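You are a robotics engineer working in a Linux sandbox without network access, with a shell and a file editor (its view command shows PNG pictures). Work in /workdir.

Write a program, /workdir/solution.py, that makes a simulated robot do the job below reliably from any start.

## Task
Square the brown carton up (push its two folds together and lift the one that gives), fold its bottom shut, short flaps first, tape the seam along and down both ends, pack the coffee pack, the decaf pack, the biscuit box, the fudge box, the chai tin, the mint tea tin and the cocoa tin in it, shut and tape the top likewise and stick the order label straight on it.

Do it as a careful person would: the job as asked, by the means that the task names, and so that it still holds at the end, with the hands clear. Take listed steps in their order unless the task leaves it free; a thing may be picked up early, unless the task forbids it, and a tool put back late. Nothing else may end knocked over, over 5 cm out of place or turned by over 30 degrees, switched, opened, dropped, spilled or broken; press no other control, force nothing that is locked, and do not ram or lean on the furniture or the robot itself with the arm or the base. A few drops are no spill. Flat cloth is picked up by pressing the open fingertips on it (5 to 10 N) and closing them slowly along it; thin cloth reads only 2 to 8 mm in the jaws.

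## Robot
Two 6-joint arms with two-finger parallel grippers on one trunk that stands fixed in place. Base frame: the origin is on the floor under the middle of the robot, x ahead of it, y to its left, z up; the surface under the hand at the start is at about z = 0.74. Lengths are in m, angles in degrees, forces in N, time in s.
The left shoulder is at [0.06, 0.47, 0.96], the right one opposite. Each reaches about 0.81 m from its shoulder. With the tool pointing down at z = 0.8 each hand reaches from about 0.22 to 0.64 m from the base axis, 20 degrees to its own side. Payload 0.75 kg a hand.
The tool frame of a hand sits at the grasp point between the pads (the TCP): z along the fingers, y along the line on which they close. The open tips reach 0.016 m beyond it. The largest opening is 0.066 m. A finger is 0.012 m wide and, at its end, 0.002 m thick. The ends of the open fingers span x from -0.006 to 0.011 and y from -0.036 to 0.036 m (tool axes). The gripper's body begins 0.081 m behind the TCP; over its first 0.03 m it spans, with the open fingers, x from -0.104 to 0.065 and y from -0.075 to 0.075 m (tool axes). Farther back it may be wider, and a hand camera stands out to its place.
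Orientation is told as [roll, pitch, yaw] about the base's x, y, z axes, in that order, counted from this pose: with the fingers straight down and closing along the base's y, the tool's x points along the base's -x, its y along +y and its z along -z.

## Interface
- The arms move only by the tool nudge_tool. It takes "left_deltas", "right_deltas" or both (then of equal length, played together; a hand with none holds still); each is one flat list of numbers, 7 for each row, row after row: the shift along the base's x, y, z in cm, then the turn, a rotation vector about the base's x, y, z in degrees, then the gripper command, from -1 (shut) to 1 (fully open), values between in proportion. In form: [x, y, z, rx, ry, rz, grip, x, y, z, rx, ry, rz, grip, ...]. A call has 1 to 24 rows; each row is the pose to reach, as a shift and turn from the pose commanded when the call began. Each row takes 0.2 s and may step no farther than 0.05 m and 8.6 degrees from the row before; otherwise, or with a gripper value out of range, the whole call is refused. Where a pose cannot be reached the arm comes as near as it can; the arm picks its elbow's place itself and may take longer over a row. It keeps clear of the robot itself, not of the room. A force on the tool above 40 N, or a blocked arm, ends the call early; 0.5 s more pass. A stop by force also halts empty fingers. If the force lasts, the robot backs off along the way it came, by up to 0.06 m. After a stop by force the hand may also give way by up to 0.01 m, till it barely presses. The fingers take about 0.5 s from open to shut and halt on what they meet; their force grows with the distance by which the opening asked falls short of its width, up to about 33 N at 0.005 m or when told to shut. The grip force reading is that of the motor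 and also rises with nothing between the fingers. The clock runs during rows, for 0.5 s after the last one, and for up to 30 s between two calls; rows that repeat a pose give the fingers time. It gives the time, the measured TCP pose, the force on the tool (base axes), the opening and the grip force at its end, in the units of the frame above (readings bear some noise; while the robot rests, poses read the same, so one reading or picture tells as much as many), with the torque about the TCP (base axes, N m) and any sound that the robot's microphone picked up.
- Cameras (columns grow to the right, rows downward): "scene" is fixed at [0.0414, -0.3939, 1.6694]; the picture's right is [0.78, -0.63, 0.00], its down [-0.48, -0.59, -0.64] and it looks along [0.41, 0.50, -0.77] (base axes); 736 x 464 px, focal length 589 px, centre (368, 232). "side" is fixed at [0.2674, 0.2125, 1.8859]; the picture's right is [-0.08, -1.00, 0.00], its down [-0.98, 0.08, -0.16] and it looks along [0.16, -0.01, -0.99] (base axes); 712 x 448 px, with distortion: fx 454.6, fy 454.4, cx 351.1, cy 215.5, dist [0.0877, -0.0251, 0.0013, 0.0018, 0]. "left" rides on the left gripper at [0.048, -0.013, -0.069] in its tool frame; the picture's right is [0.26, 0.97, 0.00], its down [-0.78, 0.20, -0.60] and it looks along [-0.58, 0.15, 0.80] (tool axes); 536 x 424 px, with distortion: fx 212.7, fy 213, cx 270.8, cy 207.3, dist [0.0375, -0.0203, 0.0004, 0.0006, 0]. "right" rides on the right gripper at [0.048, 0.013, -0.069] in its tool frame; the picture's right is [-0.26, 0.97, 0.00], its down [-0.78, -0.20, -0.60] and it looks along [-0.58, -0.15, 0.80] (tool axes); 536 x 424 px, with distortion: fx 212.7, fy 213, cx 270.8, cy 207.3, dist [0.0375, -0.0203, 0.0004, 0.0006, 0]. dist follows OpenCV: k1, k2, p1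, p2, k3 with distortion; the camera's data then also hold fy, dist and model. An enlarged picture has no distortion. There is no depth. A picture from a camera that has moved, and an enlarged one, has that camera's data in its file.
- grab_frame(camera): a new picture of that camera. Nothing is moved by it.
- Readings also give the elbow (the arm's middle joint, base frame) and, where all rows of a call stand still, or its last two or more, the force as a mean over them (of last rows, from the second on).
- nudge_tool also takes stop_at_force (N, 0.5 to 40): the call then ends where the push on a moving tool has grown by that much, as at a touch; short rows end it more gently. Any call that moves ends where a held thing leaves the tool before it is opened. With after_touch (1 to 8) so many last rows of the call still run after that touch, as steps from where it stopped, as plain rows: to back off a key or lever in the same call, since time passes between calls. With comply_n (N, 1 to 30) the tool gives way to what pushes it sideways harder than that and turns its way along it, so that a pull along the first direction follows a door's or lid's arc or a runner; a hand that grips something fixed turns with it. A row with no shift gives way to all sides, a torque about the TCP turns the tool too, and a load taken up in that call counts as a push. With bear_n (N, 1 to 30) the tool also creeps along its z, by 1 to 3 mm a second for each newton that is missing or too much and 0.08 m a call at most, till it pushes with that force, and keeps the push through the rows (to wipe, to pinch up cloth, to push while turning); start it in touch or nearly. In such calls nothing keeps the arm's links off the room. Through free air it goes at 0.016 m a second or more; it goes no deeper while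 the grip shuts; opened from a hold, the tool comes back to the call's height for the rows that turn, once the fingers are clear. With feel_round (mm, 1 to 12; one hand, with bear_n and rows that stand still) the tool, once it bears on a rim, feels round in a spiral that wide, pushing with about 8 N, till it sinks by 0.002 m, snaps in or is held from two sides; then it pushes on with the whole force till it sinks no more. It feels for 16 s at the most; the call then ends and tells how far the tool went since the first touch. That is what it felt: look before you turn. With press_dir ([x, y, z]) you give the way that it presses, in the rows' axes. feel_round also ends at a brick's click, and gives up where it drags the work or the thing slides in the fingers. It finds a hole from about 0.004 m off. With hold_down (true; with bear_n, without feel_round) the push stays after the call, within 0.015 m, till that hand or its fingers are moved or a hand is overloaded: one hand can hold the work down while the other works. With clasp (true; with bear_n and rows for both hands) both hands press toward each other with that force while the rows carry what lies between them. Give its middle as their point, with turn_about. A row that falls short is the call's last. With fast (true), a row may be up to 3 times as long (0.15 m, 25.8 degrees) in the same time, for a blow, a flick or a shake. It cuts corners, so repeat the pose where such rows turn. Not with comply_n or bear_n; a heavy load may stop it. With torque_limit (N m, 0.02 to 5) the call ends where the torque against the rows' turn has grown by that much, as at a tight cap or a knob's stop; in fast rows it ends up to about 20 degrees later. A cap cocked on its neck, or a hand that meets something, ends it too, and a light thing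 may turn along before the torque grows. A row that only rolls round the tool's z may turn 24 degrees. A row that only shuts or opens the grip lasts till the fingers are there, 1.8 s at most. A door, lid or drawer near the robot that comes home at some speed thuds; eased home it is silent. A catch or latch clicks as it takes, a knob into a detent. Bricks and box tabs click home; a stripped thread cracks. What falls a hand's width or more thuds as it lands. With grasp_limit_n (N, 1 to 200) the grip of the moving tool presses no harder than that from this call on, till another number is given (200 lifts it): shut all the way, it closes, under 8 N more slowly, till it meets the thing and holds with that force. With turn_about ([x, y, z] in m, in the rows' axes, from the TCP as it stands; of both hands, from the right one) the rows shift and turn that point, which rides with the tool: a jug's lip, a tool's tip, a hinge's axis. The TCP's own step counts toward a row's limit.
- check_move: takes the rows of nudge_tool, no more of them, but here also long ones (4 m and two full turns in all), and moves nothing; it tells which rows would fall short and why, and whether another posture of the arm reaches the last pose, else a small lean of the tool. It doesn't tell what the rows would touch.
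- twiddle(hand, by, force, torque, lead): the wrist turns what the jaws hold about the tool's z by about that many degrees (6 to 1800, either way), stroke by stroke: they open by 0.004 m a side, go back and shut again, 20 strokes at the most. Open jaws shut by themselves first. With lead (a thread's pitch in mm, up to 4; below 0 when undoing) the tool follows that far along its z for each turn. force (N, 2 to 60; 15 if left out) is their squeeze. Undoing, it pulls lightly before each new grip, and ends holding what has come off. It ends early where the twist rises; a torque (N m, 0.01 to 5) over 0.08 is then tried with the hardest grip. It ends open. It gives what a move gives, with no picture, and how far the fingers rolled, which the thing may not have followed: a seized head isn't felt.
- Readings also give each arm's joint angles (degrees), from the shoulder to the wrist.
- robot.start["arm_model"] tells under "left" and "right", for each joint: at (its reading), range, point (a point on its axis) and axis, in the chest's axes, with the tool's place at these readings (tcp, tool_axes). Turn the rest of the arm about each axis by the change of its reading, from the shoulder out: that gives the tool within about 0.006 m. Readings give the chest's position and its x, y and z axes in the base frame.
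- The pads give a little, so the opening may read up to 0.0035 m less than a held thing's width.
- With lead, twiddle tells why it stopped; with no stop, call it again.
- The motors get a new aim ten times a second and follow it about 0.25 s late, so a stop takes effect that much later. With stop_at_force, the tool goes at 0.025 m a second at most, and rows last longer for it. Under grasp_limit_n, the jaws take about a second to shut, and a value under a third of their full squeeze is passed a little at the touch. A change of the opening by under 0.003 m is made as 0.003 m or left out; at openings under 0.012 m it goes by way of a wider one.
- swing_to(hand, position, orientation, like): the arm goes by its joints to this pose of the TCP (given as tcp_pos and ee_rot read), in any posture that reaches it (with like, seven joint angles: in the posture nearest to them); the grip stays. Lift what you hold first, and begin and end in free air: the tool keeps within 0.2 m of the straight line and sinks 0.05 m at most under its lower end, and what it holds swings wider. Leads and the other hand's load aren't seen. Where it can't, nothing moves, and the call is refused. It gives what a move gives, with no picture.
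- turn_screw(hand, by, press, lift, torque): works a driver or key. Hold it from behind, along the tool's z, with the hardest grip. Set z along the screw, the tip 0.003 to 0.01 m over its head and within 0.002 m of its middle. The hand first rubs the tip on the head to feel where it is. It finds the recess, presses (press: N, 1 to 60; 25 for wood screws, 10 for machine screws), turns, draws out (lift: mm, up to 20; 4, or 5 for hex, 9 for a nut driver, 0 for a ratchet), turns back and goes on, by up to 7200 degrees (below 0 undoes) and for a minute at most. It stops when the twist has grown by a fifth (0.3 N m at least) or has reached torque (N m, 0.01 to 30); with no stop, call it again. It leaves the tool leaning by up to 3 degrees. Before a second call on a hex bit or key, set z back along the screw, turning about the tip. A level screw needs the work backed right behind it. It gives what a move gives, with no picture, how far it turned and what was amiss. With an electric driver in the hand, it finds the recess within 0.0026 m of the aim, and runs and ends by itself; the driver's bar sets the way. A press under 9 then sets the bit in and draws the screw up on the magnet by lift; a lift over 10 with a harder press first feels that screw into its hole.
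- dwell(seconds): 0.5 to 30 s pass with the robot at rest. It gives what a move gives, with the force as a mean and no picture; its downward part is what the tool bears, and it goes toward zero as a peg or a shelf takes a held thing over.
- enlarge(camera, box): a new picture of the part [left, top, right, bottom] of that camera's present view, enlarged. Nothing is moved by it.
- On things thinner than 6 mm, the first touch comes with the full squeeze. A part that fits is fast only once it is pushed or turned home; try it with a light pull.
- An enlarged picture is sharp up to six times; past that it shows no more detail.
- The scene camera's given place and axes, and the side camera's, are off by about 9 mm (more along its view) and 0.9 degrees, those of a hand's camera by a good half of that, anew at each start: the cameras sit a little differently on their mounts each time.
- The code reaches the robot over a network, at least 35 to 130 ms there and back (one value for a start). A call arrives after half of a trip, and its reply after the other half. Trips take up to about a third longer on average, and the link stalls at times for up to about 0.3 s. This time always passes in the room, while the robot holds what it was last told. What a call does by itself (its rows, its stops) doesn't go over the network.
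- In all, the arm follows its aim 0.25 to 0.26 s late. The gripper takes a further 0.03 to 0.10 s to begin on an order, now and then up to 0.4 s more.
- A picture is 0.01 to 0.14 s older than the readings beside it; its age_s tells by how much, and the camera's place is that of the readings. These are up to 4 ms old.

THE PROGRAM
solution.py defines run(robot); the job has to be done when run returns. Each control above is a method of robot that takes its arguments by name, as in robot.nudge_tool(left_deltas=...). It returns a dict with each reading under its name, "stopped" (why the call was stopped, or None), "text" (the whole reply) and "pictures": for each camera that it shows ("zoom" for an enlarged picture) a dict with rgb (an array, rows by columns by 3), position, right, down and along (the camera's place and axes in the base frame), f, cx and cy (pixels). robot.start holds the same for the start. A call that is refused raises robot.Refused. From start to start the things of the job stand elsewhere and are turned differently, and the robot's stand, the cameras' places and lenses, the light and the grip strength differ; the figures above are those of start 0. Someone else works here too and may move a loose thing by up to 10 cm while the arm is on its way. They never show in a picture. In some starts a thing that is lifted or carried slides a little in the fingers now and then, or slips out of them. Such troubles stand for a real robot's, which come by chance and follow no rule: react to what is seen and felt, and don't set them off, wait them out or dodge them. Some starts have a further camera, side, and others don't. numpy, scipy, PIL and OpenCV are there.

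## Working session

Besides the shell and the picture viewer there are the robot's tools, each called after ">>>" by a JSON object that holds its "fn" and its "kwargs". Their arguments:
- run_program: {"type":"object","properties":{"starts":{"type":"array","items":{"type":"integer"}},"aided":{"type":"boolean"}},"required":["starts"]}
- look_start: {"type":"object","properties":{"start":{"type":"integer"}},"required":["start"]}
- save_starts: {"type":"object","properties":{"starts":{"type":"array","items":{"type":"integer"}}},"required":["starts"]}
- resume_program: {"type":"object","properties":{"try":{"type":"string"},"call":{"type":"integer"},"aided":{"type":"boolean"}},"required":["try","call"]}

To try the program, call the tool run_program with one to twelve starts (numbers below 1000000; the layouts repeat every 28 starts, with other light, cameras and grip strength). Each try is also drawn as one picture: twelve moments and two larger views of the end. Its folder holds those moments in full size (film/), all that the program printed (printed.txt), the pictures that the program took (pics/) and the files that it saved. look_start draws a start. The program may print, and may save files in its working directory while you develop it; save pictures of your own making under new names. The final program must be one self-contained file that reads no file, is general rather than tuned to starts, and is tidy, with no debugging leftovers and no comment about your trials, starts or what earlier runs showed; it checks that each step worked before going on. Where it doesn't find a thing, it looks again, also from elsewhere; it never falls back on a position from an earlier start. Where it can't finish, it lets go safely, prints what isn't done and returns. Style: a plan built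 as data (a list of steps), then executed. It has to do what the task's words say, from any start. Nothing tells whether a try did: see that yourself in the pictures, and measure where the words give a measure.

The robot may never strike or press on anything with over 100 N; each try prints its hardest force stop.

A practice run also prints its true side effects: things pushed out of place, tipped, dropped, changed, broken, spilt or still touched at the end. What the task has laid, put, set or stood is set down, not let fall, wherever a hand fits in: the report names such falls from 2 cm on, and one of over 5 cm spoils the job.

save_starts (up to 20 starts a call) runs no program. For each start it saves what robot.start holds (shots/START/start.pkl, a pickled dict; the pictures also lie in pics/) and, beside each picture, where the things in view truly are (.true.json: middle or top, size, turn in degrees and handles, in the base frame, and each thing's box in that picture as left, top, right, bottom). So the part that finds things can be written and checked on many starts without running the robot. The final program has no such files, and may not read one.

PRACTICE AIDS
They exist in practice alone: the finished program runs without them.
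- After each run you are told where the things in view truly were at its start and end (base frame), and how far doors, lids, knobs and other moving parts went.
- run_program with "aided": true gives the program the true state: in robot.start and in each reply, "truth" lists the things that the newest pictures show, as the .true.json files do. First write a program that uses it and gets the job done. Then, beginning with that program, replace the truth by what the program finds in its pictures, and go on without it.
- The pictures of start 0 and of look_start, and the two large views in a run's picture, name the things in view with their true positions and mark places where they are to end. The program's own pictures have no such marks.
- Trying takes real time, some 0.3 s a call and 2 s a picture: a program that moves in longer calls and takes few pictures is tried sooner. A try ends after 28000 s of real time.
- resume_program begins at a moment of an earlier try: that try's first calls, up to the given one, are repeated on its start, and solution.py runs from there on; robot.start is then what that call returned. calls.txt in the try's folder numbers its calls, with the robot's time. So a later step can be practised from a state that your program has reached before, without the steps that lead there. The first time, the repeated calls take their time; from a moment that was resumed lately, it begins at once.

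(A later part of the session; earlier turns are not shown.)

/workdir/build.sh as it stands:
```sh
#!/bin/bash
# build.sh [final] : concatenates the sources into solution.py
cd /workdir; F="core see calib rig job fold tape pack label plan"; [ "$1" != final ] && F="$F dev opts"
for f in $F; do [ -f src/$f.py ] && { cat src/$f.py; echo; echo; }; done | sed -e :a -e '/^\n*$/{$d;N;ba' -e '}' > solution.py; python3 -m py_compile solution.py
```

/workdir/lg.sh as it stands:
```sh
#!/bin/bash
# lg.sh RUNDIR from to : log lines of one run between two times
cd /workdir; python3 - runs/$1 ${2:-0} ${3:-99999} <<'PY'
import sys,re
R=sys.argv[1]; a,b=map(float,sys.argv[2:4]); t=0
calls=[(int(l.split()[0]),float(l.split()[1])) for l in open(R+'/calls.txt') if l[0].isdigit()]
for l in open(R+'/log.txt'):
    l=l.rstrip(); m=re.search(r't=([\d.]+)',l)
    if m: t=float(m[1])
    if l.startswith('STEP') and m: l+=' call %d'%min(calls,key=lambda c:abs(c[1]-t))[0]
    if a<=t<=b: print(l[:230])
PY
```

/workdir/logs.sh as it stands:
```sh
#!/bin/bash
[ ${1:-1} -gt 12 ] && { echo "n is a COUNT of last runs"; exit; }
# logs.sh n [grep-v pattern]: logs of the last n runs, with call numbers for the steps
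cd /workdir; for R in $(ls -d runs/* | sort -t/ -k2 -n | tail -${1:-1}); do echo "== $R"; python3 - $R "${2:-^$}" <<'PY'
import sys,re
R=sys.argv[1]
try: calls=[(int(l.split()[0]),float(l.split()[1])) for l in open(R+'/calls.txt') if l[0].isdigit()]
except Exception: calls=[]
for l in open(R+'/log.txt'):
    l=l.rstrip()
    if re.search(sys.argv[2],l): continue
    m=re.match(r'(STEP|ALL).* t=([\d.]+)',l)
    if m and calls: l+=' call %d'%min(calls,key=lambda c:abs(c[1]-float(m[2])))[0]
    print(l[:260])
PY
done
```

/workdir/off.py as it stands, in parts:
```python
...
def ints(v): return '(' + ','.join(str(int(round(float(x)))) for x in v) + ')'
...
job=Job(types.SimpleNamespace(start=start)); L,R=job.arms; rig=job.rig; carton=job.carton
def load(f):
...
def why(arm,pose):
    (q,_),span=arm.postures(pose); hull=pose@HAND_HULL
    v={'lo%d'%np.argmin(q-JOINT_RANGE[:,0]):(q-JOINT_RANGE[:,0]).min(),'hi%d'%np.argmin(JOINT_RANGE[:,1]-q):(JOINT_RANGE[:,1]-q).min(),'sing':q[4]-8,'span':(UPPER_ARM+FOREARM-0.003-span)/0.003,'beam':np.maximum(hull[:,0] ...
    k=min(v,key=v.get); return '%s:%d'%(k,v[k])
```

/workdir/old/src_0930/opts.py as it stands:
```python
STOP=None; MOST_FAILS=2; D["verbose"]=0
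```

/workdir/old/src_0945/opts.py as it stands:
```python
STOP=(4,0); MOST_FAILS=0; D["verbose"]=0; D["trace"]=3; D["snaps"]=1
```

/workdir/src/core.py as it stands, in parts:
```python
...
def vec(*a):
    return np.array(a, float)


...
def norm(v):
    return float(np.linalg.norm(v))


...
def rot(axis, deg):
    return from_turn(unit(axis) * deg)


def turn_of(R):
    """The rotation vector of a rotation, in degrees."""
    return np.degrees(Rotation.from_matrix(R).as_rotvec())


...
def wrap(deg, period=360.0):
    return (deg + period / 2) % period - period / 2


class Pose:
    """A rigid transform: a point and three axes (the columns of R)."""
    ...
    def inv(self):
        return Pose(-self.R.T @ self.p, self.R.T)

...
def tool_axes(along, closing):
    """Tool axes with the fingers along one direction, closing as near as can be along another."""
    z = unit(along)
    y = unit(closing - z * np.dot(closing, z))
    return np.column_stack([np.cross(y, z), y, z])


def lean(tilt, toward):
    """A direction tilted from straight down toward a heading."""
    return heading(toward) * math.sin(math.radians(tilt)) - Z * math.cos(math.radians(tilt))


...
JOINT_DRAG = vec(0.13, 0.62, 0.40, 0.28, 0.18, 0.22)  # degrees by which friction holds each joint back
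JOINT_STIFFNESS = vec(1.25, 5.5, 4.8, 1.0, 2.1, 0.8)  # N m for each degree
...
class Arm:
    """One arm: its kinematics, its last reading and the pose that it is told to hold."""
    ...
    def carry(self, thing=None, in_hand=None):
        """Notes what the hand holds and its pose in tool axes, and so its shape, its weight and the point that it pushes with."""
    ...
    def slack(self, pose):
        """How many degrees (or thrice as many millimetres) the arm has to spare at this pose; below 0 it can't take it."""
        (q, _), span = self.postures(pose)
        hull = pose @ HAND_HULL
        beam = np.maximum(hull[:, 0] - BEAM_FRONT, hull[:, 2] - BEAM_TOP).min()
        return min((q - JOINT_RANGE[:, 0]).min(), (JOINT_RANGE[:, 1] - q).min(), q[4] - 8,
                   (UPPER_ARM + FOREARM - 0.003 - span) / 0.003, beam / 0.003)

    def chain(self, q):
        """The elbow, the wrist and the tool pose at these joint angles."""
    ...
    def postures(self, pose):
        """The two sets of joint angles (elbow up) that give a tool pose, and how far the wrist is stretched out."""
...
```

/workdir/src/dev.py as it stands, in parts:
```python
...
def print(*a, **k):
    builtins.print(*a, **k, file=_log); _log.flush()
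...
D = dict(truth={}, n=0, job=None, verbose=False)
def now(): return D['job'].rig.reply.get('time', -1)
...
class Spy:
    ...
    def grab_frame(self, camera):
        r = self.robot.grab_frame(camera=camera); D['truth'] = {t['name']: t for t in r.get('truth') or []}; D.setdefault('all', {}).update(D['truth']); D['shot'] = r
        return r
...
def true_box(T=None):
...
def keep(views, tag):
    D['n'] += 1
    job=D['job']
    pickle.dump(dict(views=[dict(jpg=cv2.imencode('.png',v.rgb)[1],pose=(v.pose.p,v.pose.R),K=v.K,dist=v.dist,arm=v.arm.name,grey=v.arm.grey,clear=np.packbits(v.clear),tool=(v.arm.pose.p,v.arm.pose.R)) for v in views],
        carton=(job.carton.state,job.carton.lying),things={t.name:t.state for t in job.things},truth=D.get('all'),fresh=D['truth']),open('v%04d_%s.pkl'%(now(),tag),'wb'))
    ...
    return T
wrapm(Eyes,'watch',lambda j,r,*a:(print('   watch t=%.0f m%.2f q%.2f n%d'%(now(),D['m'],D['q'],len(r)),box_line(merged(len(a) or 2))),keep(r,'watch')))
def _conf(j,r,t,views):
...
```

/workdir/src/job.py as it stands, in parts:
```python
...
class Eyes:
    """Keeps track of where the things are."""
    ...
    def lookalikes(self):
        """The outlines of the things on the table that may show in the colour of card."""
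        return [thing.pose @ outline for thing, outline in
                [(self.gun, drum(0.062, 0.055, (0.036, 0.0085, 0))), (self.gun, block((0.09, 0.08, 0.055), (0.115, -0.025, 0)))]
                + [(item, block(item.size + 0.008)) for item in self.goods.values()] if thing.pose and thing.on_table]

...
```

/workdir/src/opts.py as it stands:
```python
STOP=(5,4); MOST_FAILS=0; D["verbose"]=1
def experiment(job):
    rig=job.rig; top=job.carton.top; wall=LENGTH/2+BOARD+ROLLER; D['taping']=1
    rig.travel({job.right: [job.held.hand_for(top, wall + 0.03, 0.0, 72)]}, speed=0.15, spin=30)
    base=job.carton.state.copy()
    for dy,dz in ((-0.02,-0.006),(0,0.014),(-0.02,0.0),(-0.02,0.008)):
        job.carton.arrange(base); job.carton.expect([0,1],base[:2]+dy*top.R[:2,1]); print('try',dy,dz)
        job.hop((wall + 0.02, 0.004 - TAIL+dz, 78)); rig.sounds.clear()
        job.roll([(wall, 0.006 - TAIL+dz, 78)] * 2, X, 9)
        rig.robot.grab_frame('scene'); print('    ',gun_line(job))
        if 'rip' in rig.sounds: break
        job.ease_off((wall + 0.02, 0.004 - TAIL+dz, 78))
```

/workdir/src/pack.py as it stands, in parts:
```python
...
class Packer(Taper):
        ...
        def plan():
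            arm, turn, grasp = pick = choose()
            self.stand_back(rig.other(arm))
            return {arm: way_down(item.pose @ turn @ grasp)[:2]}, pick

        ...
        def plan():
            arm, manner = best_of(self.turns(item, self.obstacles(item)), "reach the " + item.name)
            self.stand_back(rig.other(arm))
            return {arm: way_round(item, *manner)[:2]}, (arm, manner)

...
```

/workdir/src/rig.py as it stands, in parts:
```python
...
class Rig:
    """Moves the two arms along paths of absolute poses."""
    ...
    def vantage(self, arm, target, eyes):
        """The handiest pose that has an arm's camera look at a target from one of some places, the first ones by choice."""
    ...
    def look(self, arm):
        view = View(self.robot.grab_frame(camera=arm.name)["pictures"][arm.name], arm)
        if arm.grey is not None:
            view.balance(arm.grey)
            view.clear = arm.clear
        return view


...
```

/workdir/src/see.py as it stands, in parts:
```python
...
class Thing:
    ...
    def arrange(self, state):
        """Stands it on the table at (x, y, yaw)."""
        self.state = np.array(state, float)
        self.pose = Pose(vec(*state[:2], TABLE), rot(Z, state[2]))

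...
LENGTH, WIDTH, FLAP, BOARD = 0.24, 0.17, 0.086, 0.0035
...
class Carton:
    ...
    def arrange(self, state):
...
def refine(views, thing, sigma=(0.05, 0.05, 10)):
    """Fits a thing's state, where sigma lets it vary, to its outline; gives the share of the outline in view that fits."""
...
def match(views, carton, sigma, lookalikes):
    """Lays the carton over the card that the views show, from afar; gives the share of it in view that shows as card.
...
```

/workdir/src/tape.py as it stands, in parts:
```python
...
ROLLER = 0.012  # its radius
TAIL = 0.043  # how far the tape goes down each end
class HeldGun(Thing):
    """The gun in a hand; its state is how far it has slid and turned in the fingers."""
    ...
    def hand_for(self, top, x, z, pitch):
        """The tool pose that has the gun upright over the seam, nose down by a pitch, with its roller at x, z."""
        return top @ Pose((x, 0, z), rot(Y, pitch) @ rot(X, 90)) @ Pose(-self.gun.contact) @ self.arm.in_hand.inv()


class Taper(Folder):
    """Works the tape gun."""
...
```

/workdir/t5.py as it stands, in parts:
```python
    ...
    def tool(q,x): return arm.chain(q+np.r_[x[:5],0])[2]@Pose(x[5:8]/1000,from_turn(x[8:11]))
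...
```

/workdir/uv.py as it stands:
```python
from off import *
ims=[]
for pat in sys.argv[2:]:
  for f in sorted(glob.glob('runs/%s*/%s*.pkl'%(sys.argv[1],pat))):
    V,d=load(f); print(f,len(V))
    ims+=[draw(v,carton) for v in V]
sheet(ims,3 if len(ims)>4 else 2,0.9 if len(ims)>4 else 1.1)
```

```bash
cd /workdir; ./logs.sh 1
```

```text
== runs/155_start10
resume (np.float64(0.0), (5, 3))
     t=243.2 roller (391,-372,13) tilt 40.4 skew -20.3 pitch 8 F(-3,-2,2) load 0.0 o21.6 left (-1,3,3)
     t=246.6 roller (164,8,-8) tilt -0.8 skew 2.0 pitch 73 F(-3,-1,-6) load 0.0 o21.6 left (-1,3,3)
try -0.02 -0.006
     t=248.0 roller (158,0,-55) tilt 0.2 skew 0.2 pitch 79 F(5,2,9) load 0.0 o21.6 left (-1,3,3)
   check t=248 q0.82 gun (1,0,3) [0.3 6.4 0.7] err (0,-12,6) yaw 1.5 tilt 0.6
     t=249.1 roller (156,3,-37) tilt -0.9 skew -0.1 pitch 78 F(-4,-3,-6) load 0.0 o21.6 left (-1,3,3)
     t=249.9 roller (157,1,-39) tilt -0.4 skew -0.2 pitch 77 F(-2,-2,1) load 0.0 o21.6 left (-1,3,3)
     t=250.7 roller (154,0,-45) tilt 0.0 skew 0.1 pitch 78 F(-3,-3,-1) load 0.0 o21.6 left (-1,3,3)
     t=251.8 roller (126,0,-56) tilt 1.1 skew 1.5 pitch 79 F(10,2,11) load 9.0 o22.0 left (-2,3,3)
     t=252.6 roller (126,0,-56) tilt 1.1 skew 1.5 pitch 79 F(11,3,4) load 9.0 o22.0 left (-2,3,3)
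     gun (1,0,3) [0.3 6.4 0.7] err (-2,-11,6) yaw 1.9 tilt 0.9
     t=253.8 roller (156,-1,-48) tilt -0.0 skew -0.3 pitch 79 F(-4,-4,-1) load 0.0 o21.6 left (-2,3,3)
try 0 0.014
     t=254.8 roller (155,-1,-29) tilt 0.5 skew -0.0 pitch 78 F(-4,-4,-4) load 0.0 o21.6 left (-2,3,3)
   check t=255 q0.86 gun (2,0,2) [0.8 6.6 1.8] err (0,-11,6) yaw 3.6 tilt 0.8
     t=255.8 roller (156,0,-24) tilt -0.0 skew 0.1 pitch 78 F(-6,-4,-3) load 0.0 o21.6 left (-2,4,3)
  >> t=257.1 stopped in row 3 (right hand): the force on the tool passed its limit at 40 N (the readings are from after the stop); the commanded pose is now the measured one
Traceback (most recent call last):
  File "solution.py", line 2207, in run
    if 'experiment' in globals(): return experiment(job)
                                         ~~~~~~~~~~^^^^^
  File "solution.py", line 2225, in experiment
    job.roll([(wall, 0.006 - TAIL+dz, 78)] * 2, X, 9)
    ~~~~~~~~^^^^^^^^^^^^^^^^^^^^^^^^^^^^^^^^^^^^^^^^^
  File "solution.py", line 1566, in roll
    rig.follow({right: [self.held.hand_for(top, *point).shifted(self.veer * top.R[:, 1])], left: [self.holding]}, speed=0.06, spin=25,
    ~~~~~~~~~~^^^^^^^^^^^^^^^^^^^^^^^^^^^^^^^^^^^^^^^^^^^^^^^^^^^^^^^^^^^^^^^^^^^^^^^^^^^^^^^^^^^^^^^^^^^^^^^^^^^^^^^^^^^^^^^^^^^^^^^^
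  File "solution.py", line 2082, in g
    r=f(self,*a,**k)
  File "solution.py", line 865, in follow
    self.play(rows, **options)
    ~~~~~~~~~^^^^^^^^^^^^^^^^^
  File "solution.py", line 2171, in _play2
    if not n or not touching or not D.get('trace_on',lambda:True)(): return _play(self,rows,touching,**o)
                                                                            ~~~~~^^^^^^^^^^^^^^^^^^^^^^^^
  File "solution.py", line 841, in play
    self.take(self.robot.nudge_tool(**args))
    ~~~~~~~~~^^^^^^^^^^^^^^^^^^^^^^^^^^^^^^^
  File "solution.py", line 2122, in _take2
    _take(self, reply)
    ~~~~~^^^^^^^^^^^^^
  File "solution.py", line 812, in take
    raise Failed(stopped)
<run_path>.Failed: stopped in row 3 (right hand): the force on the tool passed its limit at 40 N (the readings are from after the stop); the commanded pose is now the measured one
```

```bash
cd /workdir; cat > u11.py <<'EOF'
from off import *
carton.lying=False
held=HeldGun(job.gun,R); wall=LENGTH/2+BOARD+ROLLER
def poses(top):
    P={'far':(wall+0.02,0.004-TAIL,78),'farw':(wall,-0.037,78),'up':(wall+0.002,0.022,68),'top0':(0.11,0.014,59),'mid':(0,0.014,47),'top1':(-0.104,0.014,36),'near':(-wall-0.012,0.018,33),'low':(-wall,-0.04,30),'cut':(-wall,-0.036,48),'cut2':(-wall,-0.036,66),'off':(-wall-0.03,-TAIL,50)}
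    return {k:held.hand_for(top,*p) for k,p in P.items()}
for low in (0,90):
  for x,y,yaw in ((403,-44,-16),(390,-50,-18),(396,-52,-19),(380,-60,-18),(380,-70,-18),(390,-70,-18),(390,-70,-25),(390,-50,-25),(390,-50,-30),(380,-80,-25)):
    carton.arrange(np.r_[x/1000,y/1000,yaw,90,np.full(4,low),np.full(4,90)])
    P=poses(carton.top)
    print(low,x,y,yaw,' '.join('%s=%s'%(k,why(R,p)) for k,p in P.items() if R.slack(p)<22), 'q2=%.0f'%R.postures(P['far'])[0][0][2])
EOF
./py u11.py
```

```text
0 403 -44 -16 far=span:12 farw=span:16 up=span:17 q2=54
0 390 -50 -18 far=span:18 farw=span:21 q2=62
0 396 -52 -19 far=span:18 farw=span:21 up=span:21 q2=62
0 380 -60 -18  q2=67
0 380 -70 -18  q2=69
0 390 -70 -18 far=span:21 q2=66
0 390 -70 -25  q2=73
0 390 -50 -25  q2=70
0 390 -50 -30 near=span:14 q2=74
0 380 -80 -25  q2=77
90 403 -44 -16 top0=sing:17 low=beam:12 q2=69
90 390 -50 -18 top0=sing:17 low=beam:12 q2=76
90 396 -52 -19 top0=sing:17 low=beam:12 q2=76
90 380 -60 -18 top0=sing:16 low=beam:12 q2=81
90 380 -70 -18 top0=sing:15 low=beam:12 q2=82
90 390 -70 -18 top0=sing:16 low=beam:12 q2=80
90 390 -70 -25 top0=sing:19 low=beam:12 q2=86
90 390 -50 -25 top0=sing:20 low=beam:12 q2=83
90 390 -50 -30 low=beam:12 q2=87
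90 380 -80 -25 top0=sing:18 low=beam:12 q2=90
```

```bash
cd /workdir; cat > dry.py <<'EOF'
from off import *
REC=[]
def play(self,rows,touching=(),**o):
    for a,own in rows.items():
        for pose,g,f in own: REC.append((a,pose,f,a in touching))
        a.aim,a.grip,a.load=own[-1]; a.pose=a.aim; a.joints=a.postures(a.pose)[0][0]; a.opening=0.033*(1+a.grip)+0.002
Rig.play=play
def travel(self,paths,grip=None,**k):
    for a,p in paths.items(): play(self,{a:[(x,a.grip if grip is None else grip,np.zeros(3)) for x in p]})
Rig.travel=travel; Rig.wait=lambda s,t:None
Eyes.watch=lambda s,*a:None
def approach(s,t,plan):
    p,c=plan(); s.rig.travel(p,grip=1); return c
Eyes.approach=approach; Taper.check_gun=lambda s:None
Arm.felt=lambda s:-s.load
class Sounds(list):
    def __contains__(s,x): return True
    def __getitem__(s,i): return 'snap' if len([r for r in REC[-40:] if r[0] is R and abs(norm(r[2])-4)<0.5])>8 else 'rip'
rig.sounds=Sounds()
def amplify(a,pose):
    q=a.postures(pose)[0][0]; tool=a.chain(q)[2]; moved=[a.chain(q+s)[2] for s in np.degrees(1e-4)*np.eye(6)]
    J=np.hstack([np.array([m.p-tool.p for m in moved])/1e-4,np.radians([turn_of(m.R@tool.R.T) for m in moved])/1e-4])
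    G=np.linalg.inv(J)[:3]*(JOINT_DRAG*JOINT_STIFFNESS)
    return max(norm(G@np.array(s)) for s in product((1,-1),repeat=6))
def report(f,every=3):
    REC.clear()
    try: f()
    except Failed as e: return 'FAILED %s'%e
    out=''
    for a in (L,R):
        P=[r for r in REC if r[0] is a][::every]
        if P:
            w=min(P,key=lambda r:a.slack(r[1])); T=[r for r in P if r[3]]
            out+=' %s %s F%.0f'%(a.name[0],why(a,w[1]),max([amplify(a,r[1])+norm(r[2]) for r in T] or [0]))
    return out
carton.lying=False
EOF
cat > u12.py <<'EOF'
from dry import *
for x,y,yaw in ((403,-44,-16),(390,-50,-18),(375,-50,-18),(375,-65,-18),(390,-70,-18),(390,-50,-25),(375,-50,-25),(375,-65,-25),(360,-50,-22)):
  print(x,y,yaw)
  for low in (0,90):
    def st(up): carton.arrange(np.r_[x/1000,y/1000,yaw,90,np.full(4,low),up])
    st([90,40*(low>0),90,0]); R.carry(); s=' fold'+report(job.fold_long)
    job.held=HeldGun(job.gun,R); s+=' | tape'+report(job.tape); R.carry()
    if not low: s+=' | turn'+report(job.turn_over)
    else: s+=' | label'; 
    print('  ',low,s)
EOF
./py u12.py
```

```text
403 -44 -16
   0  fold l sing:14 F30 r sing:13 F26 | tape l sing:11 F40 r span:11 F43 | turn l hi1:16 F31 r lo5:12 F24
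   90  fold l sing:3 F35 r sing:14 F25 | tape l sing:1 F39 r sing:15 F35 | label
390 -50 -18
   0  fold l sing:15 F30 r sing:10 F25 | tape l sing:11 F40 r span:17 F39 | turn l hi1:15 F32 r lo5:9 F25
   90  fold l sing:4 F35 r sing:12 F26 | tape l sing:2 F39 r beam:16 F33 | label
375 -50 -18
   0  fold l sing:13 F30 r sing:8 F25 | tape l sing:10 F39 r span:20 F37 | turn l hi1:17 F30 r lo5:7 F25
   90  fold l sing:2 F35 r sing:11 F26 | tape l sing:0 F39 r beam:16 F32 | label
375 -65 -18
   0  fold l sing:14 F30 r sing:10 F25 | tape l sing:11 F39 r span:23 F36 | turn l hi1:16 F31 r lo5:7 F25
   90  fold l sing:2 F35 r sing:12 F26 | tape l sing:0 F40 r sing:16 F31 | label
390 -70 -18
   0  fold l sing:15 F31 r sing:12 F25 | tape l sing:12 F41 r span:20 F37 | turn l hi1:14 F33 r lo5:8 F25
   90  fold l sing:4 F36 r sing:14 F26 | tape l sing:2 F40 r sing:15 F32 | label
390 -50 -25
   0  fold l sing:21 F31 r sing:1 F27 | tape l sing:17 F42 r span:22 F36 | turn l hi1:9 F40 r lo5:6 F25
   90  fold l sing:11 F36 r sing:4 F27 | tape l sing:9 F41 r beam:16 F31 | label
375 -50 -25
   0  fold l sing:19 F30 r sing:0 F28 | tape l sing:15 F41 r span:23 F34 | turn l hi1:12 F36 r lo5:5 F26
   90  fold l sing:9 F36 r sing:3 F28 | tape l sing:7 F40 r beam:16 F31 | label
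375 -65 -25
   0  fold l sing:19 F31 r sing:1 F28 | tape l sing:15 F42 r span:27 F34 | turn l hi1:10 F38 r lo5:4 F26
   90  fold l sing:9 F36 r sing:4 F28 | tape l sing:7 F41 r beam:16 F30 | label
360 -50 -22
   0  fold l sing:15 F30 r sing:2 F27 | tape l sing:11 F39 r span:26 F34 | turn l hi1:16 F31 r lo5:4 F26
   90  fold l sing:5 F35 r sing:5 F28 | tape l sing:2 F38 r beam:16 F30 | label
```

```bash
cd /workdir; for R in $(ls -d runs/* | sort -t/ -k2 -n | awk -F/ '$2+0>=125'); do python3 - $R <<'PY'
import sys,re,os
R=sys.argv[1]
if os.path.exists(R+'/log.txt'):
  step=''
  for l in open(R+'/log.txt'):
    if l.startswith('STEP'): step=l[5:25]
    if '>>' in l and ('stopped' in l or 'reach' in l): print(R[5:],step.strip(),l[5:95].strip())
PY
done | head -40
```

```text
127_start2 4.1 fold_short 150 t t=129.7 stopped in row 14 (right hand): the force on the tool passed its limit at 40 N (th
131_start0 16.1 fold_long  t=78 t=795.2 stopped in row 12 (left hand): the force on the tool passed its limit at 40 N (the
131_start1 13.2 pack cocoa tin t=526.5 stopped in row 6 (left hand): the held thing left the tool; the commanded pose is
141_start5 2.0 square  t=29.2 t=61.7 stopped in row 8 (right hand): the arm was blocked (hand on something outside); the
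141_start5 2.0 square  t=69.9 t=84.7 stopped in row 8 (right hand): the arm was blocked (hand on something outside); the
141_start5 2.0 square  t=93.4 t=108.1 stopped in row 8 (right hand): the arm was blocked (hand on something outside); th
141_start5 2.0 square  t=116.6 t=130.2 stopped in row 5 (left hand): the force on the tool passed its limit at 40 N (the
141_start7 6.0 turn_over  t=260 t=275.0 stopped in row 2 (right hand): the force on the tool passed its limit at 40 N (the
142_start5 2.0 square  t=29.2 t=47.4 stopped in row 2 (right hand): the arm was blocked (hand on something outside); the
144_start5  t=44.2 stopped in row 1 (right hand): the arm was blocked (hand on something outside); the
144_start5  t=54.4 stopped in row 1 (right hand): the arm was blocked (hand on something outside); the
144_start5  t=65.8 stopped in row 1 (right hand): the arm was blocked (hand on something outside); the
144_start5  t=76.6 stopped in row 1 (right hand): the arm was blocked (hand on something outside); the
144_start5  t=86.8 stopped in row 1 (right hand): the arm was blocked (hand on something outside); the
144_start5  t=89.8 stopped in row 2 (left hand): the force on the tool passed its limit at 47 N (the r
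145_start5  t=47.2 stopped in row 1 (right hand): the arm was blocked (hand on something outside); the
145_start5  t=61.6 stopped in row 1 (right hand): the arm was blocked (hand on something outside); the
145_start5  t=97.8 stopped in row 1 (left hand): the force on the tool passed its limit at 40 N (the r
145_start5  t=107.2 stopped in row 1 (left hand): the force on the tool passed its limit at 40 N (the
145_start5  t=125.0 stopped in row 1 (left hand): the force on the tool passed its limit at 45 N (the
152_start12 16.4 put_gun  t=794. t=814.6 right hand out of reach, approached as far as the arm can: row 1 (row 1: the arm w
152_start12 16.4 put_gun  t=794. t=820.1 right hand out of reach, approached as far as the arm can: row 1 (row 1: the arm w
152_start12 16.4 put_gun  t=794. t=825.2 right hand out of reach, approached as far as the arm can: row 1 (row 1: the arm w
152_start12 16.4 put_gun  t=794. t=830.2 right hand out of reach, approached as far as the arm can: row 1 (row 1: the arm w
152_start12 16.4 put_gun  t=794. t=834.7 right hand out of reach, approached as far as the arm can: row 1 (row 1: the arm w
155_start10  t=257.1 stopped in row 3 (right hand): the force on the tool passed its limit at 40 N (the
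```

```bash
cd /workdir; cat > extra.py <<'EOF'
STOP=None; MOST_FAILS=3; D["verbose"]=0
EYES=[((-0.04, 0.3, 1.14), (-0.04, 0.3, 1.08)),((0.12,0.24,1.14),(0.12,0.24,1.08),(0.1,0.26,1.04)),((-0.18,0.17,1.18),(-0.16,0.18,1.14),(-0.14,0.2,1.1)),((-0.03,0.14,1.26),(-0.04,0.16,1.22),(-0.05,0.18,1.2))]
def many(job,arms):
    views,tags=[],[]; target=job.carton.pose.p+0.02*Z; T={}
    for k,eyes in enumerate(EYES):
        poses={a:[job.rig.vantage(a,target,[vec(target[0]+x,target[1]+y*a.side,z) for x,y,z in eyes])]*2 for a in arms}
        poses={a:p for a,p in poses.items() if p[0]}
        try: poses and job.rig.travel(poses,grip=1)
        except Failed as e: print('   many',k,e); continue
        for a in poses: views.append(job.rig.look(a)); tags.append('%s%d'%(a.name[0],k)); T.update(D['truth'])
    job.rig.robot.grab_frame('scene'); T.update(D['truth']); b=true_box(T)
    keep(views,'many'); pickle.dump(dict(tags=tags,box=b and (b[0].p,b[0].R,b[1],b[2])),open('w%04d_many.pkl'%now(),'wb')); print('   many',tags)
EOF
cat extra.py > src/opts.py; cat >> src/opts.py <<'EOF'
def experiment(job): many(job,[job.right] if job.left.load.any() else job.arms)
EOF
./build.sh
```

```text
(no output)
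```

>>> {"fn": "resume_program", "kwargs": {"try": "152_start10", "call": 199, "aided": true}}

```text
start 10: the program ran to its end; ended at 307 s after 13 calls; force stops 0; side effects: none; picture: runs/156_start10/film.png
truly, at the start (base frame, m): brown carton middle [0.45, 0.115, 0.742], turned -90.0 degrees; coffee pack middle [0.318, 0.311, 0.757], turned 126.0 degrees; brown carton inside top [0.405, 0.115, 0.828], turned -90.0 degrees; decaf pack middle [0.425, 0.33, 0.757], turned -92.0 degrees; biscuit box middle [0.677, 0.221, 0.755], turned -89.0 degrees; fudge box middle [0.663, 0.393, 0.754], turned -169.0 degrees; chai tin middle [0.341, 0.417, 0.758], turned -91.0 degrees; mint tea tin middle [0.512, 0.537, 0.758], turned -115.0 degrees; cocoa tin middle [0.43, 0.463, 0.758], turned -116.0 degrees; order label middle [0.695, -0.27, 0.815], turned -90.0 degrees; brown carton back bottom flap middle [0.356, -0.055, 0.752], turned to 0.0 degrees (shut 90.0, open 0.0); brown carton front bottom flap middle [0.356, 0.115, 0.742], turned to 0.0 degrees (shut 90.0, open 0.0); brown carton left bottom flap middle [0.36, 0.15, 0.749], turned to 0.0 degrees (shut 90.0, open 0.0); brown carton back wall middle [0.45, -0.055, 0.752], turned to 178.0 degrees (shut 90.0, open 0.0); brown carton left wall middle [0.45, 0.15, 0.749], turned to 2.0 degrees (shut 90.0, open 0.0); brown carton back top flap middle [0.544, -0.055, 0.752], turned to 0.0 degrees (shut 90.0, open 0.0)
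truly, at the end (base frame, m): brown carton middle [0.421, 0.048, 0.876], turned 161.0 degrees; coffee pack middle [0.318, 0.311, 0.757], turned 126.0 degrees; brown carton inside top [0.394, -0.034, 0.921], turned 161.0 degrees; decaf pack middle [0.424, 0.33, 0.757], turned -92.0 degrees; biscuit box middle [0.677, 0.221, 0.755], turned -89.0 degrees; fudge box middle [0.663, 0.393, 0.754], turned -169.0 degrees; chai tin middle [0.341, 0.417, 0.758], turned -91.0 degrees; mint tea tin middle [0.512, 0.537, 0.758], turned -115.0 degrees; cocoa tin middle [0.43, 0.463, 0.758], turned -116.0 degrees; order label middle [0.695, -0.27, 0.815], turned -90.0 degrees; brown carton front bottom flap middle [0.41, 0.015, 0.953], turned to 53.5 degrees (shut 90.0, open 0.0); brown carton back bottom flap middle [0.375, -0.083, 0.953], turned to 53.6 degrees (shut 90.0, open 0.0); brown carton right bottom flap middle [0.318, -0.009, 0.921], turned to 92.3 degrees (shut 90.0, open 0.0); brown carton left bottom flap middle [0.468, -0.058, 0.92], turned to 94.1 degrees (shut 90.0, open 0.0); brown carton back wall middle [0.364, -0.116, 0.876], turned to 91.0 degrees (shut 90.0, open 0.0); brown carton right wall middle [0.277, 0.005, 0.876], turned to 89.0 degrees (shut 90.0, open 0.0)
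truly, parts that move: brown carton back bottom flap turns from 90 (shut) to 0 (open) degrees: 0 at the start, 0 to 90.6 on the way, 53.6 at the end; brown carton front bottom flap turns from 90 (shut) to 0 (open) degrees: 0 at the start, 0 to 90.4 on the way, 53.5 at the end; brown carton left bottom flap turns from 90 (shut) to 0 (open) degrees: 0 at the start, 0 to 94.1 on the way, 94.1 at the end; brown carton back wall turns from 90 (shut) to 0 (open) degrees: 178 at the start, 91 to 178 on the way, 91 at the end; brown carton left wall turns from 90 (shut) to 0 (open) degrees: 2 at the start, 2 to 89 on the way, 89 at the end; brown carton back top flap turns from 90 (shut) to 0 (open) degrees: 0 at the start, 0 to 0 on the way, 0 at the end; brown carton right bottom flap turns from 90 (shut) to 0 (open) degrees: 97.6 at the start, 92.3 to 97.6 on the way, 92.3 at the end; brown carton right wall turns from 90 (shut) to 0 (open) degrees: 88.7 at the start, 88.7 to 89 on the way, 89 at the end
```

>>> {"fn": "resume_program", "kwargs": {"try": "152_start10", "call": 142, "aided": true}}

```text
start 10: the program ran to its end; ended at 236 s after 9 calls; force stops 0; side effects: tp carton back bottom is still touched; tp carton front bottom is still touched; picture: runs/157_start10/film.png
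truly, at the start (base frame, m): brown carton middle [0.45, 0.115, 0.742], turned -90.0 degrees; coffee pack middle [0.318, 0.311, 0.757], turned 126.0 degrees; brown carton inside top [0.405, 0.115, 0.828], turned -90.0 degrees; decaf pack middle [0.425, 0.33, 0.757], turned -92.0 degrees; biscuit box middle [0.677, 0.221, 0.755], turned -89.0 degrees; fudge box middle [0.663, 0.393, 0.754], turned -169.0 degrees; chai tin middle [0.341, 0.417, 0.758], turned -91.0 degrees; mint tea tin middle [0.512, 0.537, 0.758], turned -115.0 degrees; cocoa tin middle [0.43, 0.463, 0.758], turned -116.0 degrees; order label middle [0.695, -0.27, 0.815], turned -90.0 degrees; brown carton back bottom flap middle [0.356, -0.055, 0.752], turned to 0.0 degrees (shut 90.0, open 0.0); brown carton front bottom flap middle [0.356, 0.115, 0.742], turned to 0.0 degrees (shut 90.0, open 0.0); brown carton left bottom flap middle [0.36, 0.15, 0.749], turned to 0.0 degrees (shut 90.0, open 0.0); brown carton back wall middle [0.45, -0.055, 0.752], turned to 178.0 degrees (shut 90.0, open 0.0); brown carton left wall middle [0.45, 0.15, 0.749], turned to 2.0 degrees (shut 90.0, open 0.0); brown carton back top flap middle [0.544, -0.055, 0.752], turned to 0.0 degrees (shut 90.0, open 0.0)
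truly, at the end (base frame, m): brown carton middle [0.429, 0.036, 0.876], turned 161.0 degrees; coffee pack middle [0.318, 0.311, 0.757], turned 126.0 degrees; brown carton inside top [0.401, -0.046, 0.921], turned 161.0 degrees; decaf pack middle [0.424, 0.33, 0.757], turned -92.0 degrees; biscuit box middle [0.677, 0.221, 0.755], turned -89.0 degrees; fudge box middle [0.663, 0.393, 0.754], turned -169.0 degrees; chai tin middle [0.341, 0.417, 0.758], turned -91.0 degrees; mint tea tin middle [0.512, 0.537, 0.758], turned -115.0 degrees; cocoa tin middle [0.43, 0.463, 0.758], turned -116.0 degrees; order label middle [0.695, -0.27, 0.815], turned -90.0 degrees; brown carton right bottom flap middle [0.324, -0.02, 0.918], turned to 97.6 degrees (shut 90.0, open 0.0); brown carton front bottom flap middle [0.415, -0.004, 0.927], turned to 90.4 degrees (shut 90.0, open 0.0); brown carton back bottom flap middle [0.383, -0.086, 0.927], turned to 90.6 degrees (shut 90.0, open 0.0); brown carton right wall middle [0.284, -0.006, 0.876], turned to 88.7 degrees (shut 90.0, open 0.0); brown carton back wall middle [0.37, -0.127, 0.876], turned to 91.3 degrees (shut 90.0, open 0.0); brown carton left bottom flap middle [0.474, -0.07, 0.92], turned to 94.1 degrees (shut 90.0, open 0.0)
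truly, parts that move: brown carton back bottom flap turns from 90 (shut) to 0 (open) degrees: 0 at the start, -2.8 to 90.6 on the way, 90.6 at the end; brown carton front bottom flap turns from 90 (shut) to 0 (open) degrees: 0 at the start, 0 to 90.4 on the way, 90.4 at the end; brown carton left bottom flap turns from 90 (shut) to 0 (open) degrees: 0 at the start, 0 to 156.2 on the way, 94.1 at the end; brown carton back wall turns from 90 (shut) to 0 (open) degrees: 178 at the start, 45 to 178 on the way, 91.3 at the end; brown carton left wall turns from 90 (shut) to 0 (open) degrees: 2 at the start, 2 to 135 on the way, 88.7 at the end; brown carton back top flap turns from 90 (shut) to 0 (open) degrees: 0 at the start, -0.3 to 2.5 on the way, -0.3 at the end; brown carton front top flap turns from 90 (shut) to 0 (open) degrees: 0 at the start, 0 to 2 on the way, 1.9 at the end; brown carton left top flap turns from 90 (shut) to 0 (open) degrees: 0 at the start, 0 to 0 on the way, 0 at the end
```

```bash
cd /workdir; ./logs.sh 2; ./py uv.py 15[67]_start10 'v*many'
```

```text
== runs/156_start10
resume (np.float64(0.0), (5, 1))
   many ['l0', 'r0', 'l1', 'r1', 'l2', 'r2', 'l3', 'r3']
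== runs/157_start10
resume (np.float64(0.0), (5, 2))
   many ['r0', 'r1', 'r2', 'r3']
runs/156_start10/v0306_many.pkl 8
runs/157_start10/v0236_many.pkl 4
```

View /workdir/v/a.png

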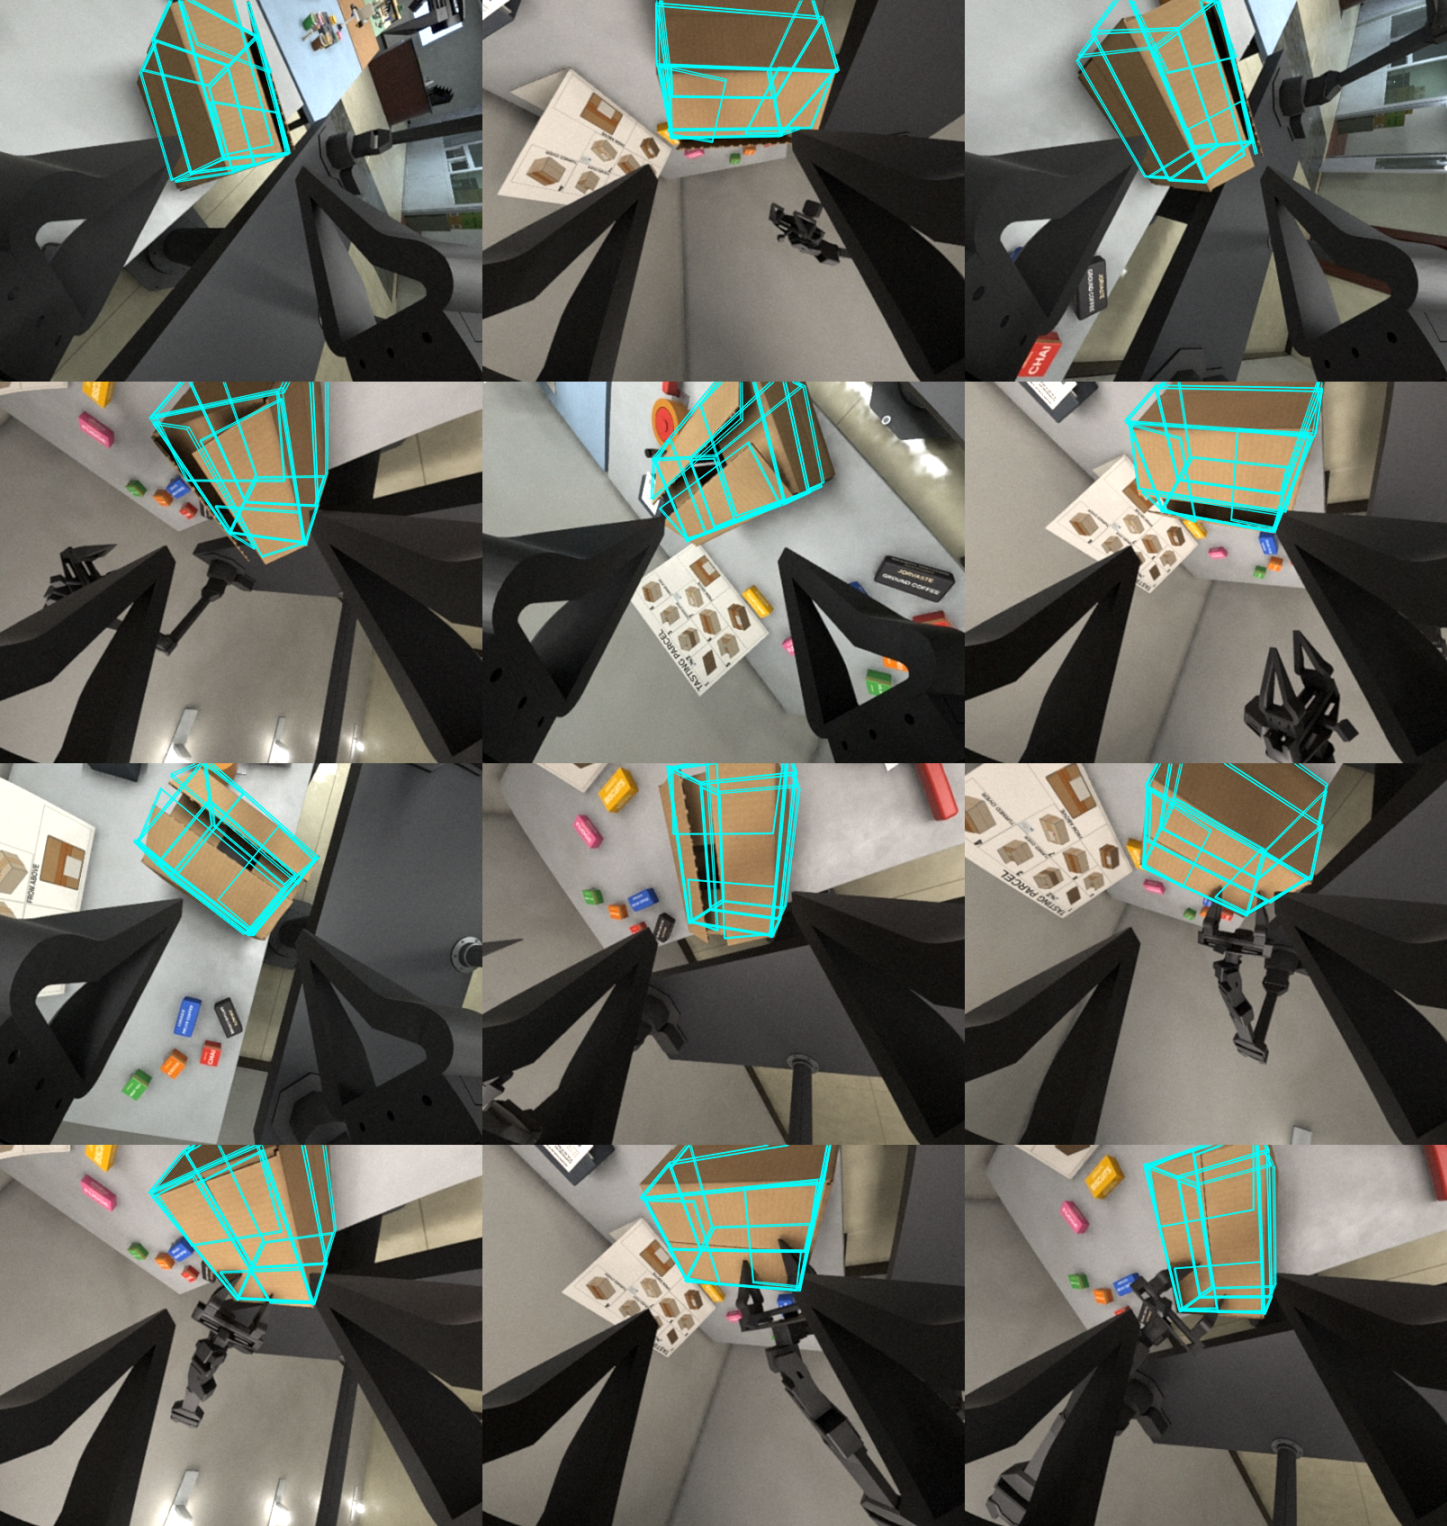

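```bash
cd /workdir; cat > u13.py <<'EOF'
from off import *
combos=sys.argv[2].split(',')
for f in sorted(glob.glob('runs/%s*/v*many.pkl'%sys.argv[1])):
    V,d=load(f); w=pickle.load(open(f.replace('/v0','/w0').replace('/v1','/w1'),'rb')); known=carton.state.copy()
    if not w['box']: continue
    p,Rb,phi,fl=w['box']; hd=lambda R: math.degrees(math.atan2(R[1,0],R[0,0]))
    print(f[5:],'phi%.0f'%phi,{k[0]+k[-1]:v for k,v in fl.items() if abs(v)>2})
    for c in combos:
        views=[v for v,t in zip(V,w['tags']) if t[1] in c]
        sigma = np.r_[0.04, 0.04, 12, 30 if carton.lying else 3, np.zeros(4), np.full(4, 0 if carton.lying else 20)]
        carton.arrange(known); t0=time.time(); m=match(views,carton,sigma,job.lookalikes()); q=refine(views,carton,sigma/4)
        print('  ',c,'m%.2f q%.2f'%(m,q),'err',ints(1000*(carton.pose.p-p)),'%.1f'%wrap(hd(carton.pose.R)-hd(Rb),180),'sh%.0f'%carton.state[3],ints(carton.state[8:]),'%.1fs'%(time.time()-t0))
EOF
./py u13.py '15[67]_' 0,1,2,3,03,01,02,013,0123
```

```text
156_start10/v0306_many.pkl phi89 {'fB': 54, 'bB': 54, 'rB': 92, 'lB': 94}
   0 m0.98 q0.71 err (4,-13,1) -4.3 sh94 (79,68,89,57) 0.2s
   1 m0.97 q0.75 err (-9,1,1) -0.3 sh93 (78,51,89,54) 0.2s
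   2 m0.97 q0.78 err (-2,-1,1) -0.6 sh92 (77,55,88,54) 0.2s
   3 m0.97 q0.82 err (-2,0,1) -0.8 sh93 (82,67,87,53) 0.2s
   03 m0.97 q0.67 err (-2,0,1) -0.7 sh92 (84,63,88,54) 0.4s
   01 m0.97 q0.77 err (-4,-2,1) -0.5 sh90 (77,50,90,55) 0.3s
   02 m0.98 q0.71 err (-3,-1,1) -0.8 sh90 (77,63,87,54) 0.3s
   013 m0.97 q0.75 err (-4,1,1) -0.5 sh90 (77,51,89,54) 0.5s
   0123 m0.97 q0.76 err (-4,0,1) -0.7 sh90 (76,51,89,54) 0.7s
157_start10/v0236_many.pkl phi89 {'rB': 98, 'fB': 90, 'bB': 91, 'lB': 94}
   0 m1.00 q0.71 err (3,2,1) 2.8 sh92 (85,88,90,88) 0.1s
   1 m1.00 q0.86 err (-4,4,1) 0.6 sh94 (86,89,90,91) 0.1s
   2 m0.99 q0.78 err (-1,-2,1) -1.8 sh92 (84,90,90,86) 0.1s
   3 m0.99 q0.88 err (-2,2,1) -0.6 sh93 (85,87,90,87) 0.1s
   03 m1.00 q0.68 err (0,2,1) -0.1 sh91 (83,85,89,87) 0.2s
   01 m1.00 q0.77 err (1,2,1) 1.5 sh91 (84,88,89,86) 0.2s
   02 m0.99 q0.70 err (-1,-1,1) -2.1 sh91 (82,90,90,87) 0.2s
   013 m1.00 q0.73 err (0,2,1) 0.3 sh91 (83,85,89,84) 0.3s
   0123 m1.00 q0.73 err (-1,2,1) -0.7 sh92 (82,88,89,85) 0.3s
```

```bash
cd /workdir; ./lg.sh 152_start12 735 821; grep -n "red tape gun" -A0 -o runs/152_start12/printed.txt | head -2; for R in runs/141_start* runs/152_start*; do ./py - $R <<'EOF'
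import sys,pickle,glob
f=sorted(glob.glob(sys.argv[1]+'/v*.pkl'))[0]; d=pickle.load(open(f,'rb')); print(sys.argv[1][5:],d['things']['tape gun'].round(3))
EOF
done
```

```text
   check t=738 q0.78 gun (1,1,0) [-0.3  3.4  1. ] err (-3,-4,0) yaw 0.4 tilt -0.2
STEP 16.3 tape  t=738.0 call 455
   check t=750 q0.88 gun (8,-1,1) [-0.1  5.9  1.3] err (-1,-6,0) yaw 0.3 tilt -0.1
  >> t=752.5 heard: rip, snap, rip
   check t=758 q0.82 gun (16,-1,0) [0.4 8.3 1.7] err (-1,-5,1) yaw 0.2 tilt 0.1
   check t=781 q0.72 gun (16,-1,0) [0.3 8.5 1.4] err (-2,-5,-1) yaw 0.9 tilt 0.3
  >> t=789.3 heard: snap
STEP 16.4 put_gun  t=794.4 call 495
   check t=809 q0.88 gun (17,1,-2) [ 0.1 14.4  1. ] err (-3,-4,-1) yaw 1.1 tilt -0.2
   set down t=813.8 | r p(342,-508,767) e(-5,0,-4) r1.6 F(-2,1,0) o51.8
  >> t=814.6 right hand out of reach, approached as far as the arm can: row 1 (row 1: the arm would meet the robot's body; short by 0.036 m and 1.0 degrees)
   FAILED t=814.6 | l p(426,76,942) e(0,0,0) r0.0 F(3,-1,-1) o65.9 | r p(342,-508,767) e(0,0,0) r0.0 F(-3,0,-6) o65.9
    est (394,-53,793) y-21 sh87 U(90,90,88,88) | err(-1,-4,1) -0.9 up(0,0,10) phi88 bT=90 fB=90 fT=90 lT=90 rT=90
shut and tape the top: a pose was out of reach
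  >> t=820.1 right hand out of reach, approached as far as the arm can: row 1 (row 1: the arm would meet the robot's body; short by 0.015 m and 0.0 degrees)
shut and tape the top: a pose was out of reach
141_start4 [ 0.421 -0.526 10.71 ]
141_start5 [ 0.417 -0.375 10.561]
141_start6 [ 0.506 -0.475 10.584]
141_start7 [ 0.424 -0.321 10.648]
141_start8 [ 0.412 -0.378 10.486]
152_start10 [ 0.458 -0.331  9.708]
152_start11 [ 0.464 -0.53  10.474]
152_start12 [ 0.412 -0.478 10.369]
152_start13 [ 0.459 -0.425 10.141]
152_start9 [ 0.468 -0.42  10.807]
```

```bash
cd /workdir; ls runs/152_start12/film; cat > src/opts.py <<'EOF'
STOP=None; MOST_FAILS=0
def restore(job): return (0,0)
def experiment(job):
    r=job.rig.robot; a=job.right; rows=[]
    def ok(pose):
        t=r.check_move(right_deltas=[*map(float,100*(pose.p-a.told.p)),*map(float,turn_of(pose.R@a.told.R.T)),1.0])['text']
        rows.append((pose.p,pose.R,t)); return 'body' not in t
    for tilt,hd,roll in ((48,10,-1),(40,10,-1),(30,0,-1),(30,0,1)):
        for y in (-0.56,-0.51,-0.47,-0.42,-0.36):
            s=''
            for z in (0.769,0.81,0.86):
                R=rot(Z,hd)@tool_axes(lean(tilt,0),roll*Y); lo,hi=0.24,0.40
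                for _ in range(5):
                    m=(lo+hi)/2
                    if ok(Pose((m,y,z),R)): hi=m
                    else: lo=m
                s+=' %d'%(1000*hi)
            print(tilt,hd,roll,y,s)
    pickle.dump(rows,open('/workdir/cal/body.pkl','wb')); print(rows[0][2]); print(rows[1][2])
EOF
./build.sh
```

```text
00_0s.png
01_30s.png
02_91s.png
03_114s.png
04_150s.png
05_196s.png
06_280s.png
07_351s.png
08_435s.png
09_538s.png
10_744s.png
11_835s.png
```

>>> {"fn": "resume_program", "kwargs": {"try": "152_start10", "call": 22, "aided": true}}

```text
start 10: the program ran to its end; ended at 45 s after 300 calls; force stops 0; side effects: none; picture: runs/158_start10/film.png
truly, at the start (base frame, m): brown carton middle [0.45, 0.115, 0.742], turned -90.0 degrees; coffee pack middle [0.318, 0.311, 0.757], turned 126.0 degrees; brown carton inside top [0.405, 0.115, 0.828], turned -90.0 degrees; decaf pack middle [0.425, 0.33, 0.757], turned -92.0 degrees; biscuit box middle [0.677, 0.221, 0.755], turned -89.0 degrees; fudge box middle [0.663, 0.393, 0.754], turned -169.0 degrees; chai tin middle [0.341, 0.417, 0.758], turned -91.0 degrees; mint tea tin middle [0.512, 0.537, 0.758], turned -115.0 degrees; cocoa tin middle [0.43, 0.463, 0.758], turned -116.0 degrees; order label middle [0.695, -0.27, 0.815], turned -90.0 degrees; brown carton back bottom flap middle [0.356, -0.055, 0.752], turned to 0.0 degrees (shut 90.0, open 0.0); brown carton front bottom flap middle [0.356, 0.115, 0.742], turned to 0.0 degrees (shut 90.0, open 0.0); brown carton left bottom flap middle [0.36, 0.15, 0.749], turned to 0.0 degrees (shut 90.0, open 0.0); brown carton back wall middle [0.45, -0.055, 0.752], turned to 178.0 degrees (shut 90.0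, open 0.0); brown carton left wall middle [0.45, 0.15, 0.749], turned to 2.0 degrees (shut 90.0, open 0.0); brown carton back top flap middle [0.544, -0.055, 0.752], turned to 0.0 degrees (shut 90.0, open 0.0)
truly, at the end (base frame, m): brown carton middle [0.45, 0.115, 0.742], turned -90.0 degrees; coffee pack middle [0.318, 0.311, 0.757], turned 126.0 degrees; brown carton inside top [0.405, 0.115, 0.828], turned -90.0 degrees; decaf pack middle [0.425, 0.33, 0.757], turned -92.0 degrees; biscuit box middle [0.677, 0.221, 0.755], turned -89.0 degrees; fudge box middle [0.663, 0.393, 0.754], turned -169.0 degrees; chai tin middle [0.341, 0.417, 0.758], turned -91.0 degrees; mint tea tin middle [0.512, 0.537, 0.758], turned -115.0 degrees; cocoa tin middle [0.43, 0.463, 0.758], turned -116.0 degrees; order label middle [0.695, -0.27, 0.815], turned -90.0 degrees; brown carton back bottom flap middle [0.356, -0.055, 0.752], turned to 0.0 degrees (shut 90.0, open 0.0); brown carton back wall middle [0.45, -0.055, 0.752], turned to 178.0 degrees (shut 90.0, open 0.0); brown carton front bottom flap middle [0.356, 0.115, 0.742], turned to 0.0 degrees (shut 90.0, open 0.0); brown carton left bottom flap middle [0.36, 0.15, 0.749], turned to 0.0 degrees (shut 90.0, open 0.0); brown carton back top flap middle [0.544, -0.055, 0.752], turned to 0.0 degrees (shut 90.0, open 0.0); brown carton left wall middle [0.45, 0.15, 0.749], turned to 2.0 degrees (shut 90.0, open 0.0)
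truly, parts that move: brown carton back bottom flap turns from 90 (shut) to 0 (open) degrees: 0 at the start, 0 to 0 on the way, 0 at the end; brown carton front bottom flap turns from 90 (shut) to 0 (open) degrees: 0 at the start, 0 to 0 on the way, 0 at the end; brown carton left bottom flap turns from 90 (shut) to 0 (open) degrees: 0 at the start, 0 to 0 on the way, 0 at the end; brown carton back wall turns from 90 (shut) to 0 (open) degrees: 178 at the start, 178 to 178 on the way, 178 at the end; brown carton left wall turns from 90 (shut) to 0 (open) degrees: 2 at the start, 2 to 2 on the way, 2 at the end; brown carton back top flap turns from 90 (shut) to 0 (open) degrees: 0 at the start, 0 to 0 on the way, 0 at the end; brown carton front top flap turns from 90 (shut) to 0 (open) degrees: 0 at the start, 0 to 0 on the way, 0 at the end; brown carton left top flap turns from 90 (shut) to 0 (open) degrees: 0 at the start, 0 to 0 on the way, 0 at the end
```

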